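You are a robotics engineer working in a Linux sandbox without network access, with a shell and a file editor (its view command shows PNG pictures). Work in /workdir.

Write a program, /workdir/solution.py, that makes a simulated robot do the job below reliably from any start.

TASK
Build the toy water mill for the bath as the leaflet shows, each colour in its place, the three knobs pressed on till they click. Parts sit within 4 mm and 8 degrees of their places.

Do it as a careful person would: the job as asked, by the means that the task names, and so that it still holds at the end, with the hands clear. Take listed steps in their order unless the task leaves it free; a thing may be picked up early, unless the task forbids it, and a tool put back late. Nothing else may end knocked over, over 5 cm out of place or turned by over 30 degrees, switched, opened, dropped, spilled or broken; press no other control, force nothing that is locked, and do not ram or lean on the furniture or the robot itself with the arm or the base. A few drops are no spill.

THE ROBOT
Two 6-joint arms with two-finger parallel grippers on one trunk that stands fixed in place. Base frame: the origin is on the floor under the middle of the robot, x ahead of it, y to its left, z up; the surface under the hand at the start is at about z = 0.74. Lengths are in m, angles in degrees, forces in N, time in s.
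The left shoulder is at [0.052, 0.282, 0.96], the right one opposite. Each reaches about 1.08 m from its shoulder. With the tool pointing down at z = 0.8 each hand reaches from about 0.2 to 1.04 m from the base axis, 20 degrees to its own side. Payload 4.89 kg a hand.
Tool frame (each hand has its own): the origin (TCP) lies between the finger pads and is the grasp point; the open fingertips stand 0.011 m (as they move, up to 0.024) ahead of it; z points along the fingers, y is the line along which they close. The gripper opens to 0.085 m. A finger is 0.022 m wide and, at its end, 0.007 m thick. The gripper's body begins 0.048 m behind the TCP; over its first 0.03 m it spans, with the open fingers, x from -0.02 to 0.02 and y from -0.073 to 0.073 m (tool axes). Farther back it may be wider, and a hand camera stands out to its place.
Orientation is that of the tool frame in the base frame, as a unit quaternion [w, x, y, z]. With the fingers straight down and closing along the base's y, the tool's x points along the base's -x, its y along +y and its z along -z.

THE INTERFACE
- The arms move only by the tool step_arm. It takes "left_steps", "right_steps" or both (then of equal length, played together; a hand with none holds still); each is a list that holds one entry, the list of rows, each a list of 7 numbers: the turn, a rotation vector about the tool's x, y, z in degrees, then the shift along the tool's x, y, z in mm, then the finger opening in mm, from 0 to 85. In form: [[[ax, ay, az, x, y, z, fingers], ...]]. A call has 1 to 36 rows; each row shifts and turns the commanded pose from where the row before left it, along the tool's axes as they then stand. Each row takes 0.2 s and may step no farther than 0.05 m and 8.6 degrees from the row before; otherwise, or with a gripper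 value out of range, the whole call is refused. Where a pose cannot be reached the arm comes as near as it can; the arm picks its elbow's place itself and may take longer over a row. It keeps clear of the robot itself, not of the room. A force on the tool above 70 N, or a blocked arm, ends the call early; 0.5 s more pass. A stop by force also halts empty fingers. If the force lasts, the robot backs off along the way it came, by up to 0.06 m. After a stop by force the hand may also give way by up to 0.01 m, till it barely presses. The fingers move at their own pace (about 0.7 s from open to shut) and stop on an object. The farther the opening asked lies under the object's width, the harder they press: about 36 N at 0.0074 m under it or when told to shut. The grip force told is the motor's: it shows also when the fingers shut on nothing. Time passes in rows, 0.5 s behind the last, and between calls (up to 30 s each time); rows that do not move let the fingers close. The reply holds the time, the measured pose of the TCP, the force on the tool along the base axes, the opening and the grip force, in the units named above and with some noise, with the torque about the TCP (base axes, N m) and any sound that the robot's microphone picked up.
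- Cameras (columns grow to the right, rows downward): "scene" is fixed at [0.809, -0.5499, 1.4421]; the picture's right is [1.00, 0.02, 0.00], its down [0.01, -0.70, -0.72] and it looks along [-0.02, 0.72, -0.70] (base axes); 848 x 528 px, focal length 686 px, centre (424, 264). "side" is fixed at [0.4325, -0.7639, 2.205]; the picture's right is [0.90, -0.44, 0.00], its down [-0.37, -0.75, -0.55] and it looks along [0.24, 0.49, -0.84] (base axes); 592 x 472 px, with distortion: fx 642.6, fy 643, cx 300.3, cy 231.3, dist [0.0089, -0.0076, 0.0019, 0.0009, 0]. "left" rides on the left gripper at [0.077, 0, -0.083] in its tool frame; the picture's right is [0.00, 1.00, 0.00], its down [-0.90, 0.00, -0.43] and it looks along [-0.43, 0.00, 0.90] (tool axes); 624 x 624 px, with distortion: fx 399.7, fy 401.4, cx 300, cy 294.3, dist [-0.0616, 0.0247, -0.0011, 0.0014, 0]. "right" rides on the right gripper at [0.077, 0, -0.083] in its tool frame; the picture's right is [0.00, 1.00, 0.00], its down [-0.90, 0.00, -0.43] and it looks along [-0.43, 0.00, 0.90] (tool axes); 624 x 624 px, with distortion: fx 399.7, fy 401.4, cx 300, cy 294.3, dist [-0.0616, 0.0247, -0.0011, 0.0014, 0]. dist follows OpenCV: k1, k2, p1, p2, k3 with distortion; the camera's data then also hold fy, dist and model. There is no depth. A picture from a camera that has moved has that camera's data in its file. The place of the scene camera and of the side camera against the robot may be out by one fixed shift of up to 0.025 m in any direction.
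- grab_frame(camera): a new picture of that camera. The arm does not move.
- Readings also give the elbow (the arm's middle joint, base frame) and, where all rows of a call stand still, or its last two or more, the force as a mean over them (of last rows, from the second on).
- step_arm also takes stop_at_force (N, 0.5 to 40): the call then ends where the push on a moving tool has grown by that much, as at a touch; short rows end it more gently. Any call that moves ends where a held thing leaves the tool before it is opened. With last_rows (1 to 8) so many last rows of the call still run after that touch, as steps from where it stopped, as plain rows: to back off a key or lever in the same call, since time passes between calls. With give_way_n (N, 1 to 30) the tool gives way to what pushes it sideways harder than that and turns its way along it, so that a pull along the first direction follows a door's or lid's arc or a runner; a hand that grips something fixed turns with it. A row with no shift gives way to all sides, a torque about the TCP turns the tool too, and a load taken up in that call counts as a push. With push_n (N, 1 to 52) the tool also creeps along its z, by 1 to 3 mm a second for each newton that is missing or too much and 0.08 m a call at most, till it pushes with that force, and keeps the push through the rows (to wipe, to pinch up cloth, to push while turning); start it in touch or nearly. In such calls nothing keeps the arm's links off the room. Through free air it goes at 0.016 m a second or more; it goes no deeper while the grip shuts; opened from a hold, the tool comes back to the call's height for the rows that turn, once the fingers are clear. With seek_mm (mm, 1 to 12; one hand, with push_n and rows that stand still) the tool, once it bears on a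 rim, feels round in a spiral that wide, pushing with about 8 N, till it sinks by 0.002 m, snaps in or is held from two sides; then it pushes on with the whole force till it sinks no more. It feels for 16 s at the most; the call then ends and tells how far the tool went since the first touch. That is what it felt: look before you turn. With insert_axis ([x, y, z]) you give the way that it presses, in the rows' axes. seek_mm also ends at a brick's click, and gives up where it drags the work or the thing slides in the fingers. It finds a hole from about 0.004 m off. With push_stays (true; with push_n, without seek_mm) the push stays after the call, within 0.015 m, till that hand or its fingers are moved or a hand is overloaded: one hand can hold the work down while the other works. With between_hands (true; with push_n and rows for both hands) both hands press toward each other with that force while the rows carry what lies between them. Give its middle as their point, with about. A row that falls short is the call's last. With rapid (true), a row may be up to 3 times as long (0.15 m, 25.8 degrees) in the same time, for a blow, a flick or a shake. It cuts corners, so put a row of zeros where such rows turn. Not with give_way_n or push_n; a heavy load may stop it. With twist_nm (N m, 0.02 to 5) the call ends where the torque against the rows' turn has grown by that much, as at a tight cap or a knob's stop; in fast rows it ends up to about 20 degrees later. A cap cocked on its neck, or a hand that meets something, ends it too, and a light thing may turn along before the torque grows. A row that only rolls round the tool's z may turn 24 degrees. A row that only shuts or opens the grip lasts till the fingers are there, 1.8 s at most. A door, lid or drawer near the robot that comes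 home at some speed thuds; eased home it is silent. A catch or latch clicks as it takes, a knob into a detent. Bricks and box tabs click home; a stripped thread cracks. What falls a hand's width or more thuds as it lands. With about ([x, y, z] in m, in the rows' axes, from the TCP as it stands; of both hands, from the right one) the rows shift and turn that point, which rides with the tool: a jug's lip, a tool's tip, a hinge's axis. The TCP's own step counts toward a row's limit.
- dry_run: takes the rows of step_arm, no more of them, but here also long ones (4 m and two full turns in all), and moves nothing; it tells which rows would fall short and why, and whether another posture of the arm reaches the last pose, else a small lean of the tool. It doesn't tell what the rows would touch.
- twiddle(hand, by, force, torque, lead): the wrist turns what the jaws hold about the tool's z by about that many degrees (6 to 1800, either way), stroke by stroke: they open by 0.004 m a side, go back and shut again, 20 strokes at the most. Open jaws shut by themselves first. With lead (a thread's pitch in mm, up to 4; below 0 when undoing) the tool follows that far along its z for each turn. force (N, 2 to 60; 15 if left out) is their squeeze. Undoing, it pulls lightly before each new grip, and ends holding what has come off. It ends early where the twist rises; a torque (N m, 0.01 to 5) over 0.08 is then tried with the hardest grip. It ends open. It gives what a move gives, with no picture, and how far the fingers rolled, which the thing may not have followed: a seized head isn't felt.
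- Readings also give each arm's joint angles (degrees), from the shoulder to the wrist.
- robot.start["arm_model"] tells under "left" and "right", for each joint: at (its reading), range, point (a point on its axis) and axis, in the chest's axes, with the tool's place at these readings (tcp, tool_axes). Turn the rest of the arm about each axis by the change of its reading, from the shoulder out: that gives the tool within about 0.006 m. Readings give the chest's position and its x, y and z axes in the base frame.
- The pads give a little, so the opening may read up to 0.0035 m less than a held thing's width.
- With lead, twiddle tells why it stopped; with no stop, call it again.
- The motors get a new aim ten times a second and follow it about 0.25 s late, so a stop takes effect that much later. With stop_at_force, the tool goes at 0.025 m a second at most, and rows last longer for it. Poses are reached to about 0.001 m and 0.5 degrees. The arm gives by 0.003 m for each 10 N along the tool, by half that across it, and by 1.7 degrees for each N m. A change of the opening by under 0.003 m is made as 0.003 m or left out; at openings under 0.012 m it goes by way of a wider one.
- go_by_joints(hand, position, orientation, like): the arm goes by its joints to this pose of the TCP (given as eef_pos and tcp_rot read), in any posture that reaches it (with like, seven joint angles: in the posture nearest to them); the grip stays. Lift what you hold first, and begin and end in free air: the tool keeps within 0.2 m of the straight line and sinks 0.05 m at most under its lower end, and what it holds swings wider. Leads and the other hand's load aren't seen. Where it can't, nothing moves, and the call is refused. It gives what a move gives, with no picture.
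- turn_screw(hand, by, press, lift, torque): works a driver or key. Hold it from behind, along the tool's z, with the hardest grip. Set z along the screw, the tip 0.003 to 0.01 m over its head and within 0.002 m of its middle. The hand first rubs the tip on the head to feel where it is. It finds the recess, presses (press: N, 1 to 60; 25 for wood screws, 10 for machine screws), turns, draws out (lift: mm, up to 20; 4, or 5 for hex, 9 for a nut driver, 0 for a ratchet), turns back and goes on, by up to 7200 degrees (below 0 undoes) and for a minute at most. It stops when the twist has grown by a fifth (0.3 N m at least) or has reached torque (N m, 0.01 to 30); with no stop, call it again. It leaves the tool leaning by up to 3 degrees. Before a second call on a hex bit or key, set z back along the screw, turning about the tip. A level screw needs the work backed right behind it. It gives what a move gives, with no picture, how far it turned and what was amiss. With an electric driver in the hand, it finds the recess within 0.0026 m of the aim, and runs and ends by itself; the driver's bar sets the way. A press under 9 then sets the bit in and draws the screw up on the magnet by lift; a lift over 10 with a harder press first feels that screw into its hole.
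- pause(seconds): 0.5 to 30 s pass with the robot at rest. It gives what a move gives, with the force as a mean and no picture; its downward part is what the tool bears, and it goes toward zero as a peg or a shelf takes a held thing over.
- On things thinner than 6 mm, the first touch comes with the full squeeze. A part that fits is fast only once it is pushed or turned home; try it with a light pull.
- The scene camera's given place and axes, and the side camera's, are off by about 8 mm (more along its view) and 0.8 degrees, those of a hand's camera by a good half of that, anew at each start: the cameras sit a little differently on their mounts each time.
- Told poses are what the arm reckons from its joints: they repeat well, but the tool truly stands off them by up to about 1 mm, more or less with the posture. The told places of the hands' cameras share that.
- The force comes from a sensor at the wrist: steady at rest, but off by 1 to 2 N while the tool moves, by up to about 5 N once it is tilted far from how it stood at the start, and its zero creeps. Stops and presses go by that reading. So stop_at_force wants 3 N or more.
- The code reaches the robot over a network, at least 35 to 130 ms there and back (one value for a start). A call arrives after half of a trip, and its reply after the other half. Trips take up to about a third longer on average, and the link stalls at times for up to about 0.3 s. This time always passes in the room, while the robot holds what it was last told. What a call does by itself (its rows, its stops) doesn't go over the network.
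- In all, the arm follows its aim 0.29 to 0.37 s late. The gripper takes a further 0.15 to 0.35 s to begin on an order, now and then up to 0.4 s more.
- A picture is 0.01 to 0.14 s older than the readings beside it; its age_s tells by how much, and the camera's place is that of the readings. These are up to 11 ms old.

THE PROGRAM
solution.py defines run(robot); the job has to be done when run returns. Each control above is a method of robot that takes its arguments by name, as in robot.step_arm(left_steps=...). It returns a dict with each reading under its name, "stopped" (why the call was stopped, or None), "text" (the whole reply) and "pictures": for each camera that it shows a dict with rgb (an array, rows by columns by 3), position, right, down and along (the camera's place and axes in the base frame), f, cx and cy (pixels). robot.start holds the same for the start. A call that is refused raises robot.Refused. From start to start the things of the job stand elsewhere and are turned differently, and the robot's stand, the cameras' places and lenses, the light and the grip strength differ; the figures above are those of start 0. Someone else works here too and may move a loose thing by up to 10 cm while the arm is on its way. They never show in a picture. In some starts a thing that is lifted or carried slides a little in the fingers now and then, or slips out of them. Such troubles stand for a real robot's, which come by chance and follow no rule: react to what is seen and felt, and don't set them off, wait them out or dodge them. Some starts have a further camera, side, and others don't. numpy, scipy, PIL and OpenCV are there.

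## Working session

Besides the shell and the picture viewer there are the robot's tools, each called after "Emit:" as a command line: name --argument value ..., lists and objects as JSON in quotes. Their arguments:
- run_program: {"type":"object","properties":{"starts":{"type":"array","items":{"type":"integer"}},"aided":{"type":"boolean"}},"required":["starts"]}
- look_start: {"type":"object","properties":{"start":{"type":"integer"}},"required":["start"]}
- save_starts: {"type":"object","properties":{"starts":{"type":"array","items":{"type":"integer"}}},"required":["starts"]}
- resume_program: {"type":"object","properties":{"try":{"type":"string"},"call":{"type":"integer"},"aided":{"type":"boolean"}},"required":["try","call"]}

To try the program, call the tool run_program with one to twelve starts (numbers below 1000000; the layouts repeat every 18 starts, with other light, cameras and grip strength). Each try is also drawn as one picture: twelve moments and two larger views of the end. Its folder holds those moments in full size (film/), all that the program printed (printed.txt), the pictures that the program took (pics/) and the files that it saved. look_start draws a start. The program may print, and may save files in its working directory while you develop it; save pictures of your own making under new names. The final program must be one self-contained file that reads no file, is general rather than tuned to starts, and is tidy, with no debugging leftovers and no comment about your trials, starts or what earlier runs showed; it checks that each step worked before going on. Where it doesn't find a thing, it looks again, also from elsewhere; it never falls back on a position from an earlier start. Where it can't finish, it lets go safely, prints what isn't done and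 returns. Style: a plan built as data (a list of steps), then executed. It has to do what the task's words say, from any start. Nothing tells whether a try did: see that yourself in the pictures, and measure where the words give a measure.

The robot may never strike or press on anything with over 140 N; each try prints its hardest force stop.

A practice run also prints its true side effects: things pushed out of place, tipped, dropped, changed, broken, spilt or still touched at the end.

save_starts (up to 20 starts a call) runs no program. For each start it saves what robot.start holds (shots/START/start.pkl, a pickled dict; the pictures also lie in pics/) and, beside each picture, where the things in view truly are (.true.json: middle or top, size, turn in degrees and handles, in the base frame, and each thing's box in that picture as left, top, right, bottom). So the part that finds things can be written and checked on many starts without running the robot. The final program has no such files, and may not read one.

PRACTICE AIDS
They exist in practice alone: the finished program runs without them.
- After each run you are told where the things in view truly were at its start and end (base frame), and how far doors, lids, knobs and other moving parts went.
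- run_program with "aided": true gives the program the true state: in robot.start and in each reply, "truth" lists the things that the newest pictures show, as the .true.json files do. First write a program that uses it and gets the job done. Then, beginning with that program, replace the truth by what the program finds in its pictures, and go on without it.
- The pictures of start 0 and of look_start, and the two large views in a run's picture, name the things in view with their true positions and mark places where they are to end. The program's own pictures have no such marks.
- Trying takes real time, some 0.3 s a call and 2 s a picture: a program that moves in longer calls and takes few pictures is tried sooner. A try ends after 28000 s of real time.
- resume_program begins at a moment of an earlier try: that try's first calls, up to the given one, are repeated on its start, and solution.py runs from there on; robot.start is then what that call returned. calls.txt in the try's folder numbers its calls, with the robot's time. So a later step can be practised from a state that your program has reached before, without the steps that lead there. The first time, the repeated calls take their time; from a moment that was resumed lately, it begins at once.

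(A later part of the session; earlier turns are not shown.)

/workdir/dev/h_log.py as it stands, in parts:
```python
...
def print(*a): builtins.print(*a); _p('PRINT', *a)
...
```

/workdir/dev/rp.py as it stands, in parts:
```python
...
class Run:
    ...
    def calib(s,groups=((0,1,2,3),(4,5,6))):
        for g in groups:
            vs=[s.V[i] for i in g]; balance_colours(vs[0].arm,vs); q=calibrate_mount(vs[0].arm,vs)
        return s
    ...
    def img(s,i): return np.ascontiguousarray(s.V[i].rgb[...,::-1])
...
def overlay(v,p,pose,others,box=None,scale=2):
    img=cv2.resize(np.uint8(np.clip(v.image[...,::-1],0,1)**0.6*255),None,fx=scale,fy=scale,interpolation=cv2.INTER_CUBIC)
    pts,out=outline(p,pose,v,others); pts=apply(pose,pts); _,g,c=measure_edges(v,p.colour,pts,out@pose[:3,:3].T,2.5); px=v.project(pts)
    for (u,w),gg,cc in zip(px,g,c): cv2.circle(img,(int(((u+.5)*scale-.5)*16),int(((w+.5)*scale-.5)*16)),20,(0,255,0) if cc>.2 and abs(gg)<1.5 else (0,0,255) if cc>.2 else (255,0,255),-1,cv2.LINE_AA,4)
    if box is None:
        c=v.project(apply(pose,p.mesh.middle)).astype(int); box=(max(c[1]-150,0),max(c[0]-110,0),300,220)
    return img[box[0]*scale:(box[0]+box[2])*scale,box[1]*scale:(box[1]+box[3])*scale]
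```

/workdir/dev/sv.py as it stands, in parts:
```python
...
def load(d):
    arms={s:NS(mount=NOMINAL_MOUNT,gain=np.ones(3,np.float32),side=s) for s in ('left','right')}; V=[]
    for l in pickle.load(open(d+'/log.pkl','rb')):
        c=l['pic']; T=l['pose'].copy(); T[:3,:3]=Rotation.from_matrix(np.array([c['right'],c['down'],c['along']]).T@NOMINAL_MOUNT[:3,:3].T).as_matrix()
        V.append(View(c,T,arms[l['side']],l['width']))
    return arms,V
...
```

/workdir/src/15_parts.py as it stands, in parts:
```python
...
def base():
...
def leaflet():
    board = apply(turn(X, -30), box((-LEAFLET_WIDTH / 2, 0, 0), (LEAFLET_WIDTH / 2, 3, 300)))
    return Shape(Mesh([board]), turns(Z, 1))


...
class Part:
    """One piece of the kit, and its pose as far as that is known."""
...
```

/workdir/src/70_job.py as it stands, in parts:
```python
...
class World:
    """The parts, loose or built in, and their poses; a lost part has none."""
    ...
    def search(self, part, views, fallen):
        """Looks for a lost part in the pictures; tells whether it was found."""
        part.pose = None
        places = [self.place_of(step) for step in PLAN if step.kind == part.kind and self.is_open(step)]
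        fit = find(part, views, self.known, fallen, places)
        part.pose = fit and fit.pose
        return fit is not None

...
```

```bash
cd /workdir; n=$(grep -n "PERFORM middle orange" runs/010_start2/out.txt | head -1 | cut -d: -f1); sed -n "$n,+62p" runs/010_start2/out.txt | cut -c1-190
```

```text
PERFORM middle orange pillar call 77 real 172
TAKE orange pillar left cost 1.2 w 22 bite 16 7/44>8/-75 real 173
  #78 t206 l n18  [896.2 358.6 883.2] F [-0.66, -0.21, 0.39] w 33.6  g-p [ 0.   0.1 -0.6]
  #79 LOOK left pic 27
    fit orange pillar v1 95/95 cov 0.73 at [896.1 359.7 788.9] d [-0.89  0.26 -0.14 -0.01 -0.08 -6.47] true-est [-0.11  0.3   0.14] tilt 0 yaw -98.0
  #80 t210 l n5 6 [895.2 359.5 808.4] F [-0.41, 0.1, 0.67] w 33.1  g-p [ 0.1 -0.5 -0.2]
  #81 LOOK left pic 28
    fit orange pillar v1 122/134 cov 0.80 at [895.8 359.8 788.6] d [-0.3   0.1  -0.36 -0.04 -0.08 -0.17] true-est [0.18 0.2  0.36] tilt 0 yaw -98.0
  #82 t212 l n1  [895.2 359.5 808.5] F [-0.41, 0.04, 0.86] w 22.1 
INSERT  real 181
  #83 t215 l n9  [895.2 359.3 928.7] F [-0.13, -0.17, 0.23] w 22.1  g-p [ 0.1 -0.3  0.1]
  #84 t220 l n21  [869.8 150.2 928.8] F [0.32, 0.01, -0.31] w 22.1  g-p [ 0.6 -0.1 -0. ]
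  #85 LOOK left pic 29
    held orange pillar 74/100 d [ 0.23 -0.12 -0.18 -0.25 -0.23  0.05] true-est [-0.2   0.55  0.14] tilt 0 yaw 150.0
    fit base v1 202/205 cov 0.89 at [870.  148.  767.9] d [-0.53 -1.52 -0.13 -0.01 -0.    0.01] true-est [0.01 2.04 0.13] tilt 0 yaw -90.0
    fit base v1 201/204 cov 0.90 at [870.  148.5 768. ] d [-0.53 -1.   -0.03 -0.05  0.01  0.01] true-est [0.01 1.53 0.03] tilt 0 yaw -90.0
  #86 t225 l n6 6 [869.9 149.  849.7] F [0.81, 0.2, 0.37] w 22.1  g-p [-0.2  0.2  0.2]
  #87 LOOK left pic 30
    held orange pillar 46/99 d [ 0.09 -0.08 -0.06 -0.02 -0.11  0.03] true-est [-0.39  0.83  0.31] tilt 0 yaw 150.0
    fit base v1 162/170 cov 0.96 at [870.1 144.1 767.8] d [ 0.15 -4.33 -0.16 -0.    0.   -0.  ] true-est [-0.14  5.86  0.16] tilt 0 yaw -90.0
    fit base v1 160/172 cov 0.91 at [870.2 140.8 767.8] d [ 0.02 -3.37 -0.16 -0.    0.   -0.  ] true-est [-0.16  9.23  0.16] tilt 0 yaw -90.0
    fit base v1 158/173 cov 0.86 at [870.2 137.2 767.8] d [ 0.01 -3.6  -0.16 -0.    0.    0.01] true-est [-0.17 12.83  0.16] tilt 0 yaw -90.0
    fit base v1 141/150 cov 0.84 at [870.  178.7 767.8] d [-4.98 -2.29 -0.16  0.    0.    6.22] true-est [ -0.02 -28.71   0.16] tilt 0 yaw -90.0
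    fit base v1 153/156 cov 0.82 at [870.  172.3 767.8] d [ 0.01 -6.4  -0.15 -0.    0.    0.  ] true-est [ -0.03 -22.31   0.15] tilt 0 yaw -90.0
    fit base v1 156/159 cov 0.84 at [870.1 165.9 767.8] d [ 0.02 -6.42 -0.16 -0.    0.   -0.01] true-est [ -0.05 -15.89   0.16] tilt 0 yaw -90.0
    fit base v1 11/190 cov 0.56 at [871.5 103.2 767.9] d [-0.55  3.16 -0.14  0.   -0.01 -0.02] true-est [-1.45 46.84  0.14] tilt 0 yaw -90.0
    fit base v1 14/193 cov 0.50 at [873.3 101.4 767.9] d [ 1.88 -1.78 -0.06  0.   -0.    0.41] true-est [-3.33 48.62  0.06] tilt 0 yaw -90.0
    fit base v1 12/192 cov 0.50 at [873.6 101.3 768. ] d [ 0.31 -0.12 -0.02  0.   -0.    0.05] true-est [-3.64 48.74  0.02] tilt 0 yaw -90.0
    fit base v1 1/141 cov 0.47 at [835.  184.7 768. ] d [ 1.99  0.7   0.    0.   -0.    0.03] true-est [ 35.01 -34.7   -0.  ] tilt 0 yaw -90.0
    fit base v1 2/139 cov 0.47 at [833.1 189.  768. ] d [-1.94  4.29 -0.02  0.    0.    1.41] true-est [ 36.95 -38.99   0.02] tilt 0 yaw -90.0
    fit base v1 4/143 cov 0.49 at [833.2 188.5 768. ] d [ 0.11 -0.5   0.   -0.   -0.   -0.71] true-est [ 36.83 -38.49  -0.  ] tilt 0 yaw -90.0
    fit base v1 12/178 cov 0.45 at [862.9 194.3 768. ] d [ 2.91  4.34 -0.    0.   -0.   -3.25] true-est [  7.09 -44.34   0.  ] tilt 0 yaw -90.0
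    fit base v1 12/180 cov 0.39 at [861.8 196.5 768. ] d [-1.15  2.2   0.01  0.    0.    1.85] true-est [  8.24 -46.53  -0.01] tilt 0 yaw -90.0
    fit base v1 14/179 cov 0.37 at [860.7 197.3 768. ] d [-1.07  0.75  0.01  0.    0.    0.42] true-est [  9.31 -47.28  -0.01] tilt 0 yaw -90.0
PRINT middle orange pillar: the base isn't seen
PUT_DOWN  real 192
  #88 t229 l n9  [869.9 148.8 929.3] F [0.41, 0.19, -0.26] w 22.1  g-p [-0.1  0.3 -0.3]
  #89 t232 l n15  [660.  340.5 929.4] F [0.44, -0.33, -0.35] w 22.1  g-p [-0.4  0.2 -0.4]
  #90 LOOK left pic 31
    held orange pillar 88/97 d [-0.19 -0.23 -0.19 -0.18  0.34  0.01] true-est [-0.12  0.55  0.8 ] tilt 1 yaw 150.0
  #91 t238 l n7 6 [659.7 340.5 819.2] F [0.81, -0.82, -0.18] w 22.1  g-p [ 0.   0.4 -1. ]
  #92 t241 l n10 5 [659.3 341.  808.7] F [0.44, -0.06, 2.63] w 22.1  g-p [ 0.4 -0.1 -1.5]
RELEASE  real 203
  #93 t243 l n1  [659.3 341.  807.5] F [0.61, -0.12, 1.26] w 29.5 
  #94 t245 l n9  [659.1 341.2 883.3] F [0.56, -0.14, -0.2] w 29.5  g-p [ 0.6 -0.3 -0.4]
SURVEY  real 205
  #95 t249 l n15  [709.3 170.  989.7] F [-0.08, 0.18, 0.22] w 84.8  g-p [0.7 0.  0.3]
  #96 LOOK left pic 32
    OFF orange pillar 230 [0.659, 0.341, 0.789] 0 150.0
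  #97 t252 l n8  [ 809.9  190.5 1020.7] F [0.9, -0.06, 0.38] w 44.9  g-p [ 0.1 -0.5 -0.7]
  #98 LOOK left pic 33
  #99 t255 l n11  [ 809.9  390.5 1019.4] F [-0.56, 0.15, 0.77] w 84.8  g-p [ 0.1 -0.5  0.6]
  #100 LOOK left pic 34
  #101 t258 l n8  [699.5 429.8 990.6] F [0.43, 0.04, -0.15] w 44.9  g-p [ 0.5  0.2 -0.6]
  #102 LOOK left pic 35
  #103 t261 l n11  [ 520.3  500.2 1039.3] F [-0.19, 0.08, 0.06] w 44.9  g-p [-0.3 -0.2  0.7]
  #104 t266 r n20  [ 700.5 -130.3  988.9] F [-0.49, -0.4, 0.34] w 85.2  g-p [-0.5  0.3  1.1]
  #105 LOOK right pic 36
  #106 t268 r n7  [ 810.4 -150.2 1019.7] F [0.77, 0.1, 0.88] w 45.1  g-p [-0.4  0.2  0.3]
  #107 LOOK right pic 37
  #108 t271 r n10  [ 800.4  -29.8 1019.8] F [-0.31, -0.1, 0.51] w 85.2  g-p [-0.4 -0.2  0.2]
  #109 LOOK right pic 38
    fit base v7 901/998 cov 0.90 at [871.2 149.1 768.1] d [ 1.22  0.63  0.07 -0.01  0.   -0.1 ] true-est [-1.21  0.89 -0.07] tilt 0 yaw -90.0
```

```bash
cd /workdir; grep -h "check" runs/010_start*/out.txt | awk '{print}' | sort -k2,4 | cut -c11-130 | awk '{printf "%s\n",$0}' | head -70; grep -h "heard\|SLID" runs/010_start*/out.txt | cut -c1-170
```

```text
buoy True v1 39/66 cov 0.50 off [ 0.15 -0.42  0.5 ] true-est [0.17 0.39 0.04] tilt 0 yaw -53.0
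buoy True v1 43/57 cov 0.60 off [0.23 0.03 0.48] true-est [ 0.37 -0.54  0.09] tilt 0 yaw -63.0
buoy True v1 43/62 cov 0.55 off [0.21 0.18 0.52] true-est [ 0.23 -0.48 -0.02] tilt 0 yaw 6.0
buoy True v1 50/71 cov 0.55 off [-0.59 -0.27  0.4 ] true-est [-0.53 -0.47  0.1 ] tilt 0 yaw 13.0
large funnel True v1 70/92 cov 0.79 off [-0.11  0.45  0.27] true-est [-0.22 -0.24 -0.25] tilt 0 yaw -139.0
large funnel True v1 71/101 cov 0.87 off [0.05 0.07 0.72] true-est [ 0.04 -1.18 -0.69] tilt 0 yaw -148.0
large funnel True v1 76/98 cov 0.84 off [-1.09 -0.42 -0.05] true-est [ 0.56 -0.87  0.06] tilt 0 yaw -136.0
left green pillar True v1 83/87 cov 0.89 off [0.31 0.28 0.57] true-est [ 0.93 -1.27 -1.02] tilt 0 yaw -160.0
left green pillar True v1 86/88 cov 0.88 off [0.08 0.4  1.27] true-est [ 0.25 -1.44 -1.82] tilt 0 yaw -128.0
left green pillar True v1 97/100 cov 0.92 off [-0.17  0.27  0.59] true-est [ 0.88 -0.7  -0.1 ] tilt 0 yaw -124.0
left orange pillar True v1 33/77 cov 0.56 off [ 0.04 -0.42  0.89] true-est [-0.12  0.14 -0.85] tilt 0 yaw -151.0
left orange pillar True v1 37/82 cov 0.55 off [-0.79 -0.    0.36] true-est [-0.37  0.5  -0.3 ] tilt 0 yaw -122.0
left orange pillar True v1 54/96 cov 0.60 off [-0.31 -0.43  0.83] true-est [-0.58 -1.03 -0.84] tilt 0 yaw -134.0
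left orange pillar True v1 79/103 cov 0.73 off [-0.62 -0.18  0.45] true-est [ 1.37 -0.52 -0.33] tilt 0 yaw -108.0
left white knob True v1 45/49 cov 0.83 off [0.62 0.03 1.88] 
left white knob True v1 50/58 cov 0.66 off [ 0.7  -0.21  1.3 ] 
left white knob True v1 51/54 cov 0.81 off [ 0.62 -0.19  1.38] 
long bridge True v1 269/333 cov 0.83 off [-0.08 -0.14  0.18] true-est [ 0.89 -0.02 -0.17] tilt 0 yaw -82.0
long bridge True v1 300/329 cov 0.91 off [-0.16  0.38  0.03] true-est [-0.44 -0.17 -0.01] tilt 0 yaw -89.0
long bridge True v1 301/329 cov 0.91 off [0.46 0.24 0.68] true-est [-0.15 -0.82 -0.71] tilt 0 yaw -87.0
middle green pillar True v1 104/108 cov 0.87 off [-0.74 -0.6  -0.38] true-est [ 0.07  1.71 -0.14] tilt 0 yaw -45.0
middle green pillar True v1 45/53 cov 0.65 off [0.53 0.46 0.31] true-est [ 0.73 -0.98  0.17] tilt 0 yaw -155.0
middle green pillar True v1 75/80 cov 0.84 off [ 0.19 -0.14  0.56] true-est [ 0.25 -0.91 -1.06] tilt 0 yaw -154.0
middle orange pillar True v1 31/74 cov 0.37 off [0.05 1.14 0.14] true-est [-0.09 -0.75 -0.14] tilt 0 yaw -154.0
middle orange pillar True v1 45/92 cov 0.50 off [-0.19 -0.04  0.47] true-est [-0.13 -0.75 -0.57] tilt 0 yaw -152.0
middle orange pillar True v1 48/88 cov 0.55 off [-0.35  0.5   0.27] true-est [ 0.91 -0.23 -0.25] tilt 0 yaw -133.0
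middle white knob True v1 36/46 cov 0.79 off [ 0.83 -0.07  2.02] 
middle white knob True v1 40/49 cov 0.74 off [ 0.65 -0.07  1.56] 
middle white knob True v1 40/56 cov 0.61 off [ 0.15 -0.35  1.05] 
pink wheel True v1 102/105 cov 0.90 off [-0.36  0.32  0.14] true-est [-0.16 -1.22 -1.13] tilt 9 yaw -87.0
pink wheel True v1 88/89 cov 0.88 off [ 0.24 -0.32 -0.15] true-est [ 0.07 -0.01 -0.74] tilt 9 yaw -89.0
pink wheel True v1 91/101 cov 0.82 off [ 0.8   0.13 -0.7 ] true-est [ 0.17 -0.68 -0.24] tilt 9 yaw -81.0
purple pillar True v1 78/88 cov 0.64 off [-0.33  0.77  0.25] true-est [ 0.43 -0.6  -0.26] tilt 0 yaw -112.0
purple pillar True v1 80/91 cov 0.59 off [-0.41  0.28  0.12] true-est [ 0.79 -0.51 -0.08] tilt 0 yaw -134.0
purple pillar True v1 93/105 cov 0.67 off [-0.46  0.41  0.05] true-est [-0.09 -0.92 -0.03] tilt 0 yaw 179.0
red knob True v1 45/59 cov 0.79 off [ 0.87 -0.81  1.24] 
red knob True v1 47/57 cov 0.80 off [ 0.56 -0.53  1.4 ] 
red knob True v1 50/59 cov 0.82 off [ 0.76 -1.26  1.57] 
red wheel True v1 55/64 cov 0.82 off [-0.56 -0.35 -0.16] true-est [ 0.91 -0.43 -0.84] tilt 9 yaw -81.0
red wheel True v1 67/68 cov 0.90 off [-0.11  1.11 -0.28] true-est [ 0.03 -0.04 -0.79] tilt 9 yaw 90.0
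red wheel True v1 71/82 cov 0.84 off [-0.16  0.56 -0.09] true-est [ 0.34  0.02 -0.89] tilt 4 yaw -89.0
red wheel True v1 75/77 cov 0.90 off [0.2  0.27 0.17] true-est [-0.13 -1.61 -1.2 ] tilt 9 yaw 93.0
short bridge True v1 177/195 cov 0.88 off [-0.09 -0.25  0.16] true-est [ 0.33  0.17 -0.18] tilt 0 yaw -89.0
short bridge True v1 201/231 cov 0.87 off [-0.16 -0.54 -0.07] true-est [-0.01 -0.21  0.1 ] tilt 0 yaw -81.0
short bridge True v1 215/220 cov 0.91 off [-0.12  0.22  0.57] true-est [-0.43 -0.33 -0.63] tilt 0 yaw -87.0
sieve True v1 0/0 cov 0.94 off [0. 0. 0.] true-est [-0.34  0.7   0.05] tilt 0 yaw -67.0
sieve True v1 0/0 cov 0.94 off [0. 0. 0.] true-est [-0.47 -0.58  0.01] tilt 0 yaw -77.0
sieve True v1 4/4 cov 0.94 off [-0.04  0.11 -0.05] true-est [-0.69 -0.24  0.06] tilt 0 yaw -79.0
small funnel True v1 36/61 cov 0.61 off [ 0.8   1.07 -0.85] true-est [-0.26 -2.26  0.8 ] tilt 0 yaw -113.0
small funnel True v1 51/67 cov 0.74 off [-0.36  0.07  0.64] true-est [-0.47 -0.88 -0.62] tilt 0 yaw -150.0
small funnel True v1 52/64 cov 0.62 off [0.29 0.63 0.37] true-est [-0.21 -0.68 -0.35] tilt 0 yaw -96.0
spinner True v1 65/77 cov 0.54 off [ 0.1  -0.21  0.02] true-est [ 0.06 -0.58 -0.07] tilt 0 yaw -89.0
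spinner True v1 66/70 cov 0.53 off [-0.13 -0.19 -0.13] true-est [-0.28 -0.63  0.15] tilt 0 yaw -82.0
spinner True v1 72/88 cov 0.51 off [0.7  0.28 0.78] true-est [-0.43 -0.83 -0.87] tilt 0 yaw -87.0
yellow wheel True v1 81/82 cov 0.89 off [-0.06 -0.39  0.1 ] true-est [ 0.39  0.65 -1.11] tilt 9 yaw -90.0
yellow wheel True v1 88/88 cov 0.89 off [-1.34  0.16 -0.13] true-est [-0.32  0.12 -0.94] tilt 9 yaw -89.0
yellow wheel True v1 89/91 cov 0.86 off [-0.57 -0.72 -0.37] true-est [ 0.01 -0.57 -0.66] tilt 0 yaw -82.0
yellow wheel True v1 99/102 cov 0.89 off [-1.26 -0.26  0.27] true-est [-0.06 -0.48 -1.4 ] tilt 0 yaw -87.0
    SLID red wheel 107/109 d [-0.59 -0.02 -3.29  0.07 -0.52 -0.04] true-est [ 0.51  0.12 -0.7 ] tilt 1 yaw -89.0
    SLID pink wheel 96/96 d [  0.04  -0.59 -10.59   0.36   0.09   0.04] true-est [-0.01 -0.27 -0.18] tilt 1 yaw -89.0
  #203 t481 l n4  [883.8  62.5 895.7] F [-2.52, 0.67, 22.57] w 0.0 heard: snap g-p [ -0.6  -0.1 -13.2]
  #301 t705 l n4  [882.3 261.8 962.8] F [-1.09, 1.63, 20.51] w 0.0 heard: snap g-p [ -0.9   0.1 -11.8]
  #326 t752 l n4  [882.3 162.9 963. ] F [-1.79, 0.54, 29.94] w 0.0 heard: snap g-p [ -0.6   0.1 -18.1]
  #203 t502 l n4  [920.1  58.4 896.8] F [-1.21, 0.24, 13.06] w 0.0 heard: snap g-p [-0.4  0.4 -8.6]
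  #272 t652 l n4  [913.  257.3 963.8] F [-1.36, -0.2, 23.12] w 0.0 heard: snap g-p [ -1.2  -0.3 -13.6]
  #298 t703 l n4  [915.9 157.8 963.2] F [-2.07, -0.33, 36.2] w 0.0 heard: snap g-p [ -0.3   0.3 -22.7]
  #188 t433 l n4  [920.4  55.7 895.5] F [-0.83, 1.77, 14.08] w 0.0 heard: snap g-p [-1.  -0.1 -8.5]
  #259 t595 l n4  [893.5 252.9 962.6] F [-0.94, 2.09, 19.85] w 0.0 heard: snap g-p [ -0.4  -0.5 -11.7]
  #284 t642 l n4  [907.3 153.6 962.4] F [-1.82, 1.51, 30.24] w 0.0 heard: snap g-p [ -0.4  -0.  -17.9]
```

```bash
cd /workdir; n=$(grep -n "PERFORM middle orange" runs/010_start2/out.txt | head -1 | cut -d: -f1); sed -n "$((n+62)),+50p" runs/010_start2/out.txt | grep -v "LOOK\|  #" | cut -c1-190; cd dev; cat > m1.py <<'E'
from rp import *
R=Run('010_start2').calib(); st=pickle.load(open(R.dir+'/states.pkl','rb')); s=st[77]
w=World(); w.leaflet.pose=s['leaflet'];w.loose=[Part(*e) for e in s['loose']]; w.built={n:Part(*e) for n,e in s['built'].items()}; w.base=w.built['base']
p=w.built['left orange pillar']
ims=[overlay(R.V[i],w.base,w.base.pose,w.known,(0,0,624,624),1) for i in (29,30)]+[overlay(R.V[26],p,p.pose,w.known,(100,150,312,312),2),R.img(30)]
cv2.imwrite('../view/a.png',np.vstack([np.hstack(ims[:2]),np.hstack(ims[2:])]))
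E
python3 m1.py
```

```text
    fit base v7 901/998 cov 0.90 at [871.2 149.1 768.1] d [ 1.22  0.63  0.07 -0.01  0.   -0.1 ] true-est [-1.21  0.89 -0.07] tilt 0 yaw -90.0
    fit base v7 903/1008 cov 0.89 at [871.  149.  768.1] d [ 1.05  0.53  0.12 -0.01 -0.01 -0.11] true-est [-1.04  1.   -0.12] tilt 0 yaw -90.0
    fit long bridge v7 399/450 cov 0.90 at [660.6 132.7 765.2] d [ 0.12 -0.27  0.16 -0.01 -0.01 -0.01] true-est [-0.63  0.28 -0.16] tilt 0 yaw -100.0
    fit short bridge v7 224/252 cov 0.98 at [ 745.5 -162.3  744.1] d [ 0.03 -0.19  0.06 -0.   -0.   -0.01] true-est [-1.51  0.29 -0.06] tilt 0 yaw -83.0
    fit purple pillar v7 257/259 cov 0.65 at [905.5 418.1 794.4] d [-0.36  0.    0.39 -0.02 -0.01  0.04] true-est [ 0.5  -0.13 -0.39] tilt 0 yaw -102.0
    fit green pillar v7 295/302 cov 0.95 at [874.5 -52.5 786.6] d [ 0.28  0.09  0.15 -0.01 -0.01  0.97] true-est [-1.53  0.46 -0.65] tilt 0 yaw -108.0
    fit green pillar v7 226/235 cov 0.90 at [921.5 -24.5 786.8] d [ 0.27  0.12  0.33 -0.03 -0.01 -1.67] true-est [-0.46 -0.45 -0.83] tilt 0 yaw -100.0
    fit pink wheel v7 159/171 cov 0.85 at [ 907.5 -160.2  765.5] d [ 0.19 -0.    0.07 -0.   -0.    0.19] true-est [-1.51  0.2   0.49] tilt 0 yaw -90.0
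    fit large funnel v7 108/129 cov 0.86 at [772.1 341.8 761.9] d [-0.03  0.02 -0.13 -0.    0.01 -6.69] true-est [-1.15  0.17  0.13] tilt 0 yaw -72.0
    fit small funnel v7 136/157 cov 0.88 at [ 825.  -119.8  758. ] d [-0.11  0.28 -0.01  0.    0.    9.42] true-est [-1.04 -0.23  0.01] tilt 0 yaw -107.0
    fit spinner v7 188/227 cov 0.72 at [774.5 -29.3 747.3] d [ 0.08  0.01  0.3  -0.   -0.   -0.02] true-est [-1.5   0.29 -0.3 ] tilt 0 yaw -97.0
    fit sieve v7 40/40 cov 1.00 at [712.6 472.7 753. ] d [-0.03  0.13  0.01 -0.    0.   -0.06] true-est [-1.57  0.27 -0.01] tilt 0 yaw -52.0
    fit red knob v7 97/105 cov 0.85 at [749.3 235.1 750.9] d [ 0.13  0.1   0.46 -0.    0.   -4.29] 
    fit white knob v7 91/111 cov 0.87 at [772.6 176.8 750.7] d [ 0.17 -0.    0.3   0.   -0.    2.28] 
    fit white knob v7 102/141 cov 0.77 at [744.   94.2 750.5] d [ 0.01 -0.02  0.11 -0.   -0.    3.  ] 
TRACK_DOWN  real 225
    find orange pillar ('120/128', array([660.2, 341.2, 789. ]), array([ 0., -0.,  1.]), 'true-est [-1.18 -0.19  0.04] tilt 0 yaw 150.0') 3.5s
INSPECT  real 228
    find orange pillar ('327/351', array([659.1, 340.7, 789.5]), array([ 0., -0.,  1.]), 'true-est [-0.11  0.28 -0.52] tilt 0 yaw 150.0') 1.7s
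PERFORM middle orange pillar call 117 real 245
TAKE orange pillar left cost 1.1 w 22 bite 16 8/3>8/-75 real 247
    fit orange pillar v1 100/101 cov 0.82 at [659.5 341.  788.9] d [ 0.41  0.3  -0.14 -0.01 -0.04  7.25] true-est [-0.51 -0.02  0.14] tilt 0 yaw 150.0
    fit orange pillar v1 109/134 cov 0.80 at [658.9 341.1 788.8] d [-0.64  0.07 -0.2   0.02 -0.01 -0.1 ] true-est [ 0.13 -0.09  0.2 ] tilt 0 yaw 150.0
INSERT  real 255
    held orange pillar 76/96 d [-0.04 -0.28 -0.15 -0.23  0.04 -0.01] true-est [ 0.52 -0.34 -0.05] tilt 0 yaw 65.0
    fit base v1 200/204 cov 0.91 at [869.9 148.  767.9] d [-1.13 -0.97 -0.15 -0.01 -0.    0.11] true-est [0.08 1.97 0.15] tilt 0 yaw -90.0
    fit base v1 200/204 cov 0.92 at [869.9 148.3 767.9] d [-1.12 -0.66 -0.06 -0.04  0.02  0.11] true-est [0.08 1.66 0.06] tilt 0 yaw -90.0
    held orange pillar 45/97 d [ 0.39 -0.04 -0.24  0.03 -0.5   0.06] true-est [-0.1   0.7   0.28] tilt 0 yaw 65.0
    fit base v1 162/170 cov 0.98 at [869.9 145.2 767.9] d [-0.03 -3.1  -0.07 -0.01  0.    0.01] true-est [0.1  4.76 0.07] tilt 0 yaw -90.0
    fit base v1 160/170 cov 0.97 at [869.9 142.8 767.9] d [ 0.01 -2.41 -0.06 -0.01  0.    0.01] true-est [0.09 7.17 0.06] tilt 0 yaw -90.0
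    fit base v1 161/171 cov 0.88 at [869.9 140.2 767.9] d [ 0.01 -2.63 -0.06 -0.01  0.   -0.01] true-est [0.09 9.8  0.06] tilt 0 yaw -90.0
    fit base v1 143/152 cov 0.84 at [869.8 179.2 767.9] d [-5.24 -1.76 -0.06 -0.01  0.    6.24] true-est [  0.24 -29.24   0.06] tilt 0 yaw -90.0
    fit base v1 151/155 cov 0.86 at [869.8 173.8 768. ] d [ 0.02 -5.41 -0.05 -0.01  0.   -0.01] true-est [  0.22 -23.83   0.05] tilt 0 yaw -90.0
```

View /workdir/view/a.png

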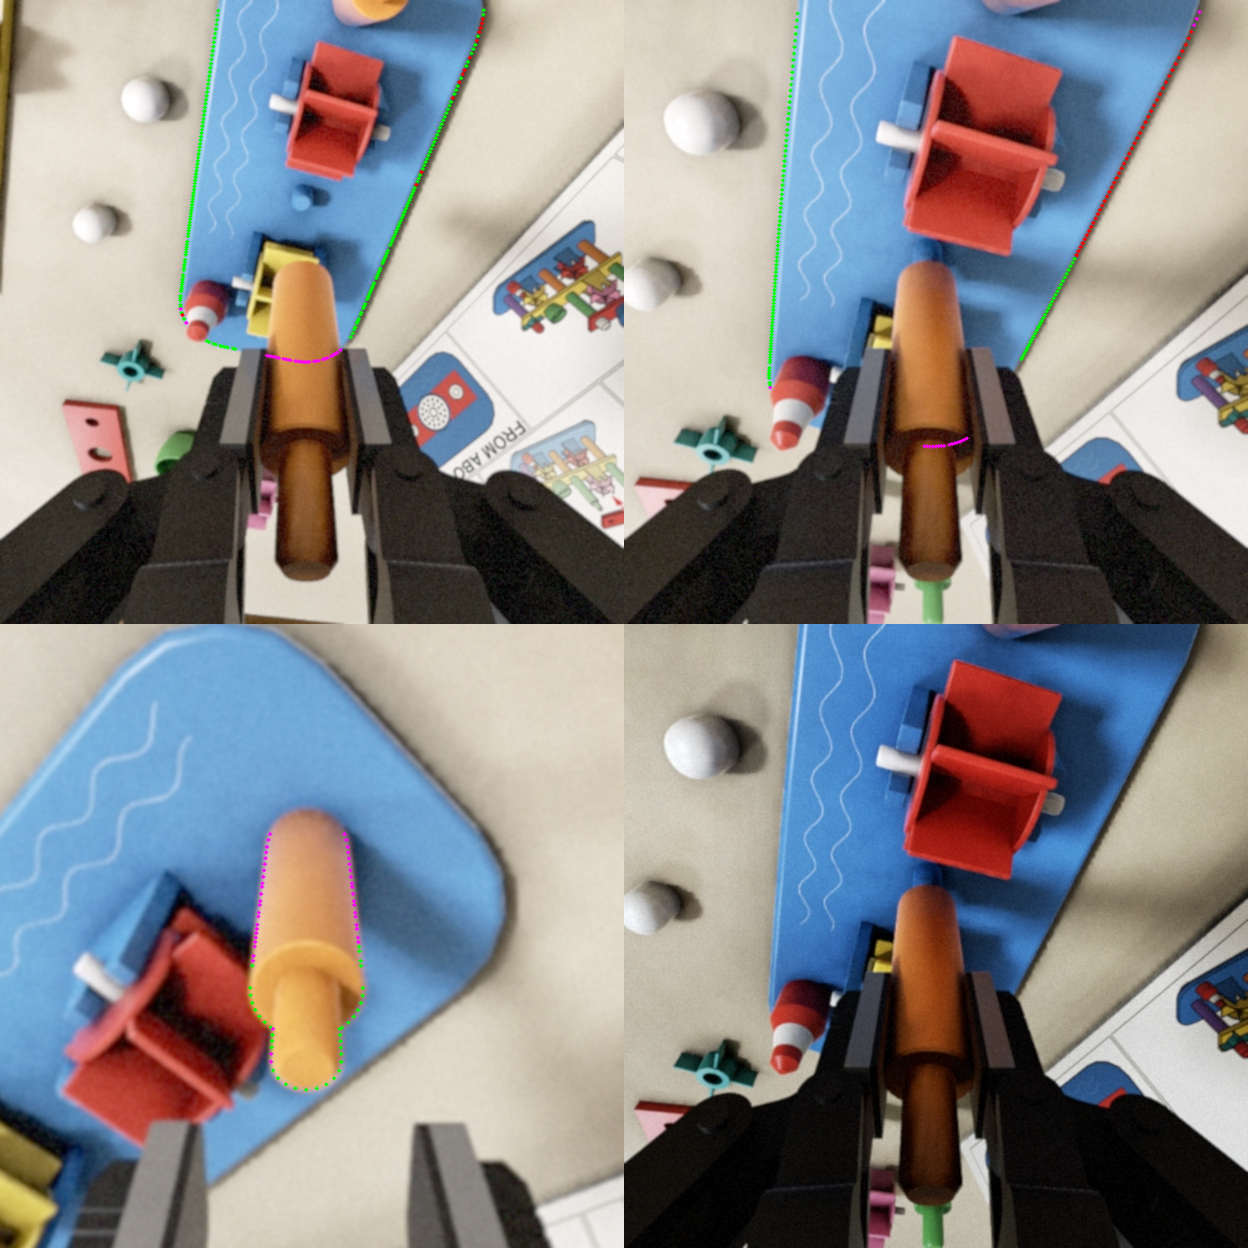

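```bash
cd /workdir; cat > dev/stat.py <<'E'
# summary of runs: per insertion the number of tries and the stop heights
import sys,re,glob
for d in sorted(sum((glob.glob('/workdir/runs/%s*'%a) for a in sys.argv[1:]),[])):
    out=[]; name=None; ins=False
    for l in open(d+'/out.txt'):
        if l.startswith('PERFORM'): name=''.join(w[0] for w in l.split(' call')[0].split()[1:-1])+l.split(' call')[0].split()[-1][:3]
        elif l.startswith('INSERT'): ins=True; out.append([name])
        elif l.startswith(('RELEASE','PRINT','PUT_DOWN')):
            ins=False
            if l.startswith('PUT_DOWN'): out.append(['[put]'])
            if l.startswith('PRINT') and 'is built' not in l: out.append(['\n   !'+l[6:].strip()[:90]+'\n  '])
        elif 'SLID' in l: out.append(['[slid %s]'%' '.join(l.split('d [')[1].split(']')[0].split()[2::2])]) if not ins else out[-1].append('[slid %s]'%' '.join(l.split('d [')[1].split(']')[0].split()[2::2]))
        elif 'heard' in l: out.append(['<%s>'%l.split('heard: ')[1].split()[0]]) if not ins else out[-1].append('<%s>'%l.split('heard: ')[1].split()[0])
        elif ins and re.search(r' n\d+ 5 ',l) and 'g-p' in l:
            out[-1].append('%.1f'%(-2-float(l.split('g-p [')[1].split(']')[0].split()[2])))
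    print(d.split('/')[-1],' '.join(e[0]+(':'+','.join(e[1:]) if e[1:] else '') for e in out))
E
mv dev/stat.py dev/summ.py; python3 dev/summ.py 010 | cut -c1-600 | grep -v "base isn't"
```

```text
010_start1 rwhe:[slid -3.29 -0.52],-0.8 ywhe:-0.9 buo:0.4 lopil:0.0 mopil:-0.5 ppil:-0.3 lbri:-0.1 [put] [slid -10.59 0.09] pwhe:-1.1 spi:-0.3 sfun:0.0 rkno:1.8 <snap> lgpil:0.0 mgpil:0.3 sbri 
   !short bridge: the short bridge slipped out of the fingers
   sbri:-0.2 lwkno:1.6 <snap> mwkno:1.4 <snap> lfun:0.1 sie:0.3
010_start2 rwhe:-0.8 ywhe:-1.0 buo:-0.2 lopil:-0.5 mopil 
   [put] mopil 
   [put] mopil 
   [put] mopil 
   [put] mopil 
   [put] mopil 
   [put] mopil 
   [put] mopil 
   [put] 
   !Not done: middle orange pillar, purple pillar, long bridge, pink wheel, spinner, small fun
  
010_start7 rwhe:-1.2 ywhe:-0.3 buo:0.5 lopil:-0.4 mopil:-0.3 ppil:-0.2 lbri:0.3 [put] pwhe:-0.5 spi:0.2 sfun:0.5 rkno:2.1 <snap> lgpil:0.5 mgpil:0.1 sbri:0.4 lwkno:1.6 <snap> mwkno:1.7 <snap> lfun:0.6 sie:0.2
010_start8 rwhe:-1.1 ywhe:-1.2 buo:0.1 lopil:-1.0 mopil:-0.1 ppil:-0.5 lbri:-0.4 pwhe:-1.2 spi:-0.2 sfun:0.1 rkno:1.8 <snap> lgpil:0.0 mgpil:0.0 sbri:-0.1 lwkno:1.3 <snap> mwkno:1.8 <snap> lfun:-0.3 sie:-0.1
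```

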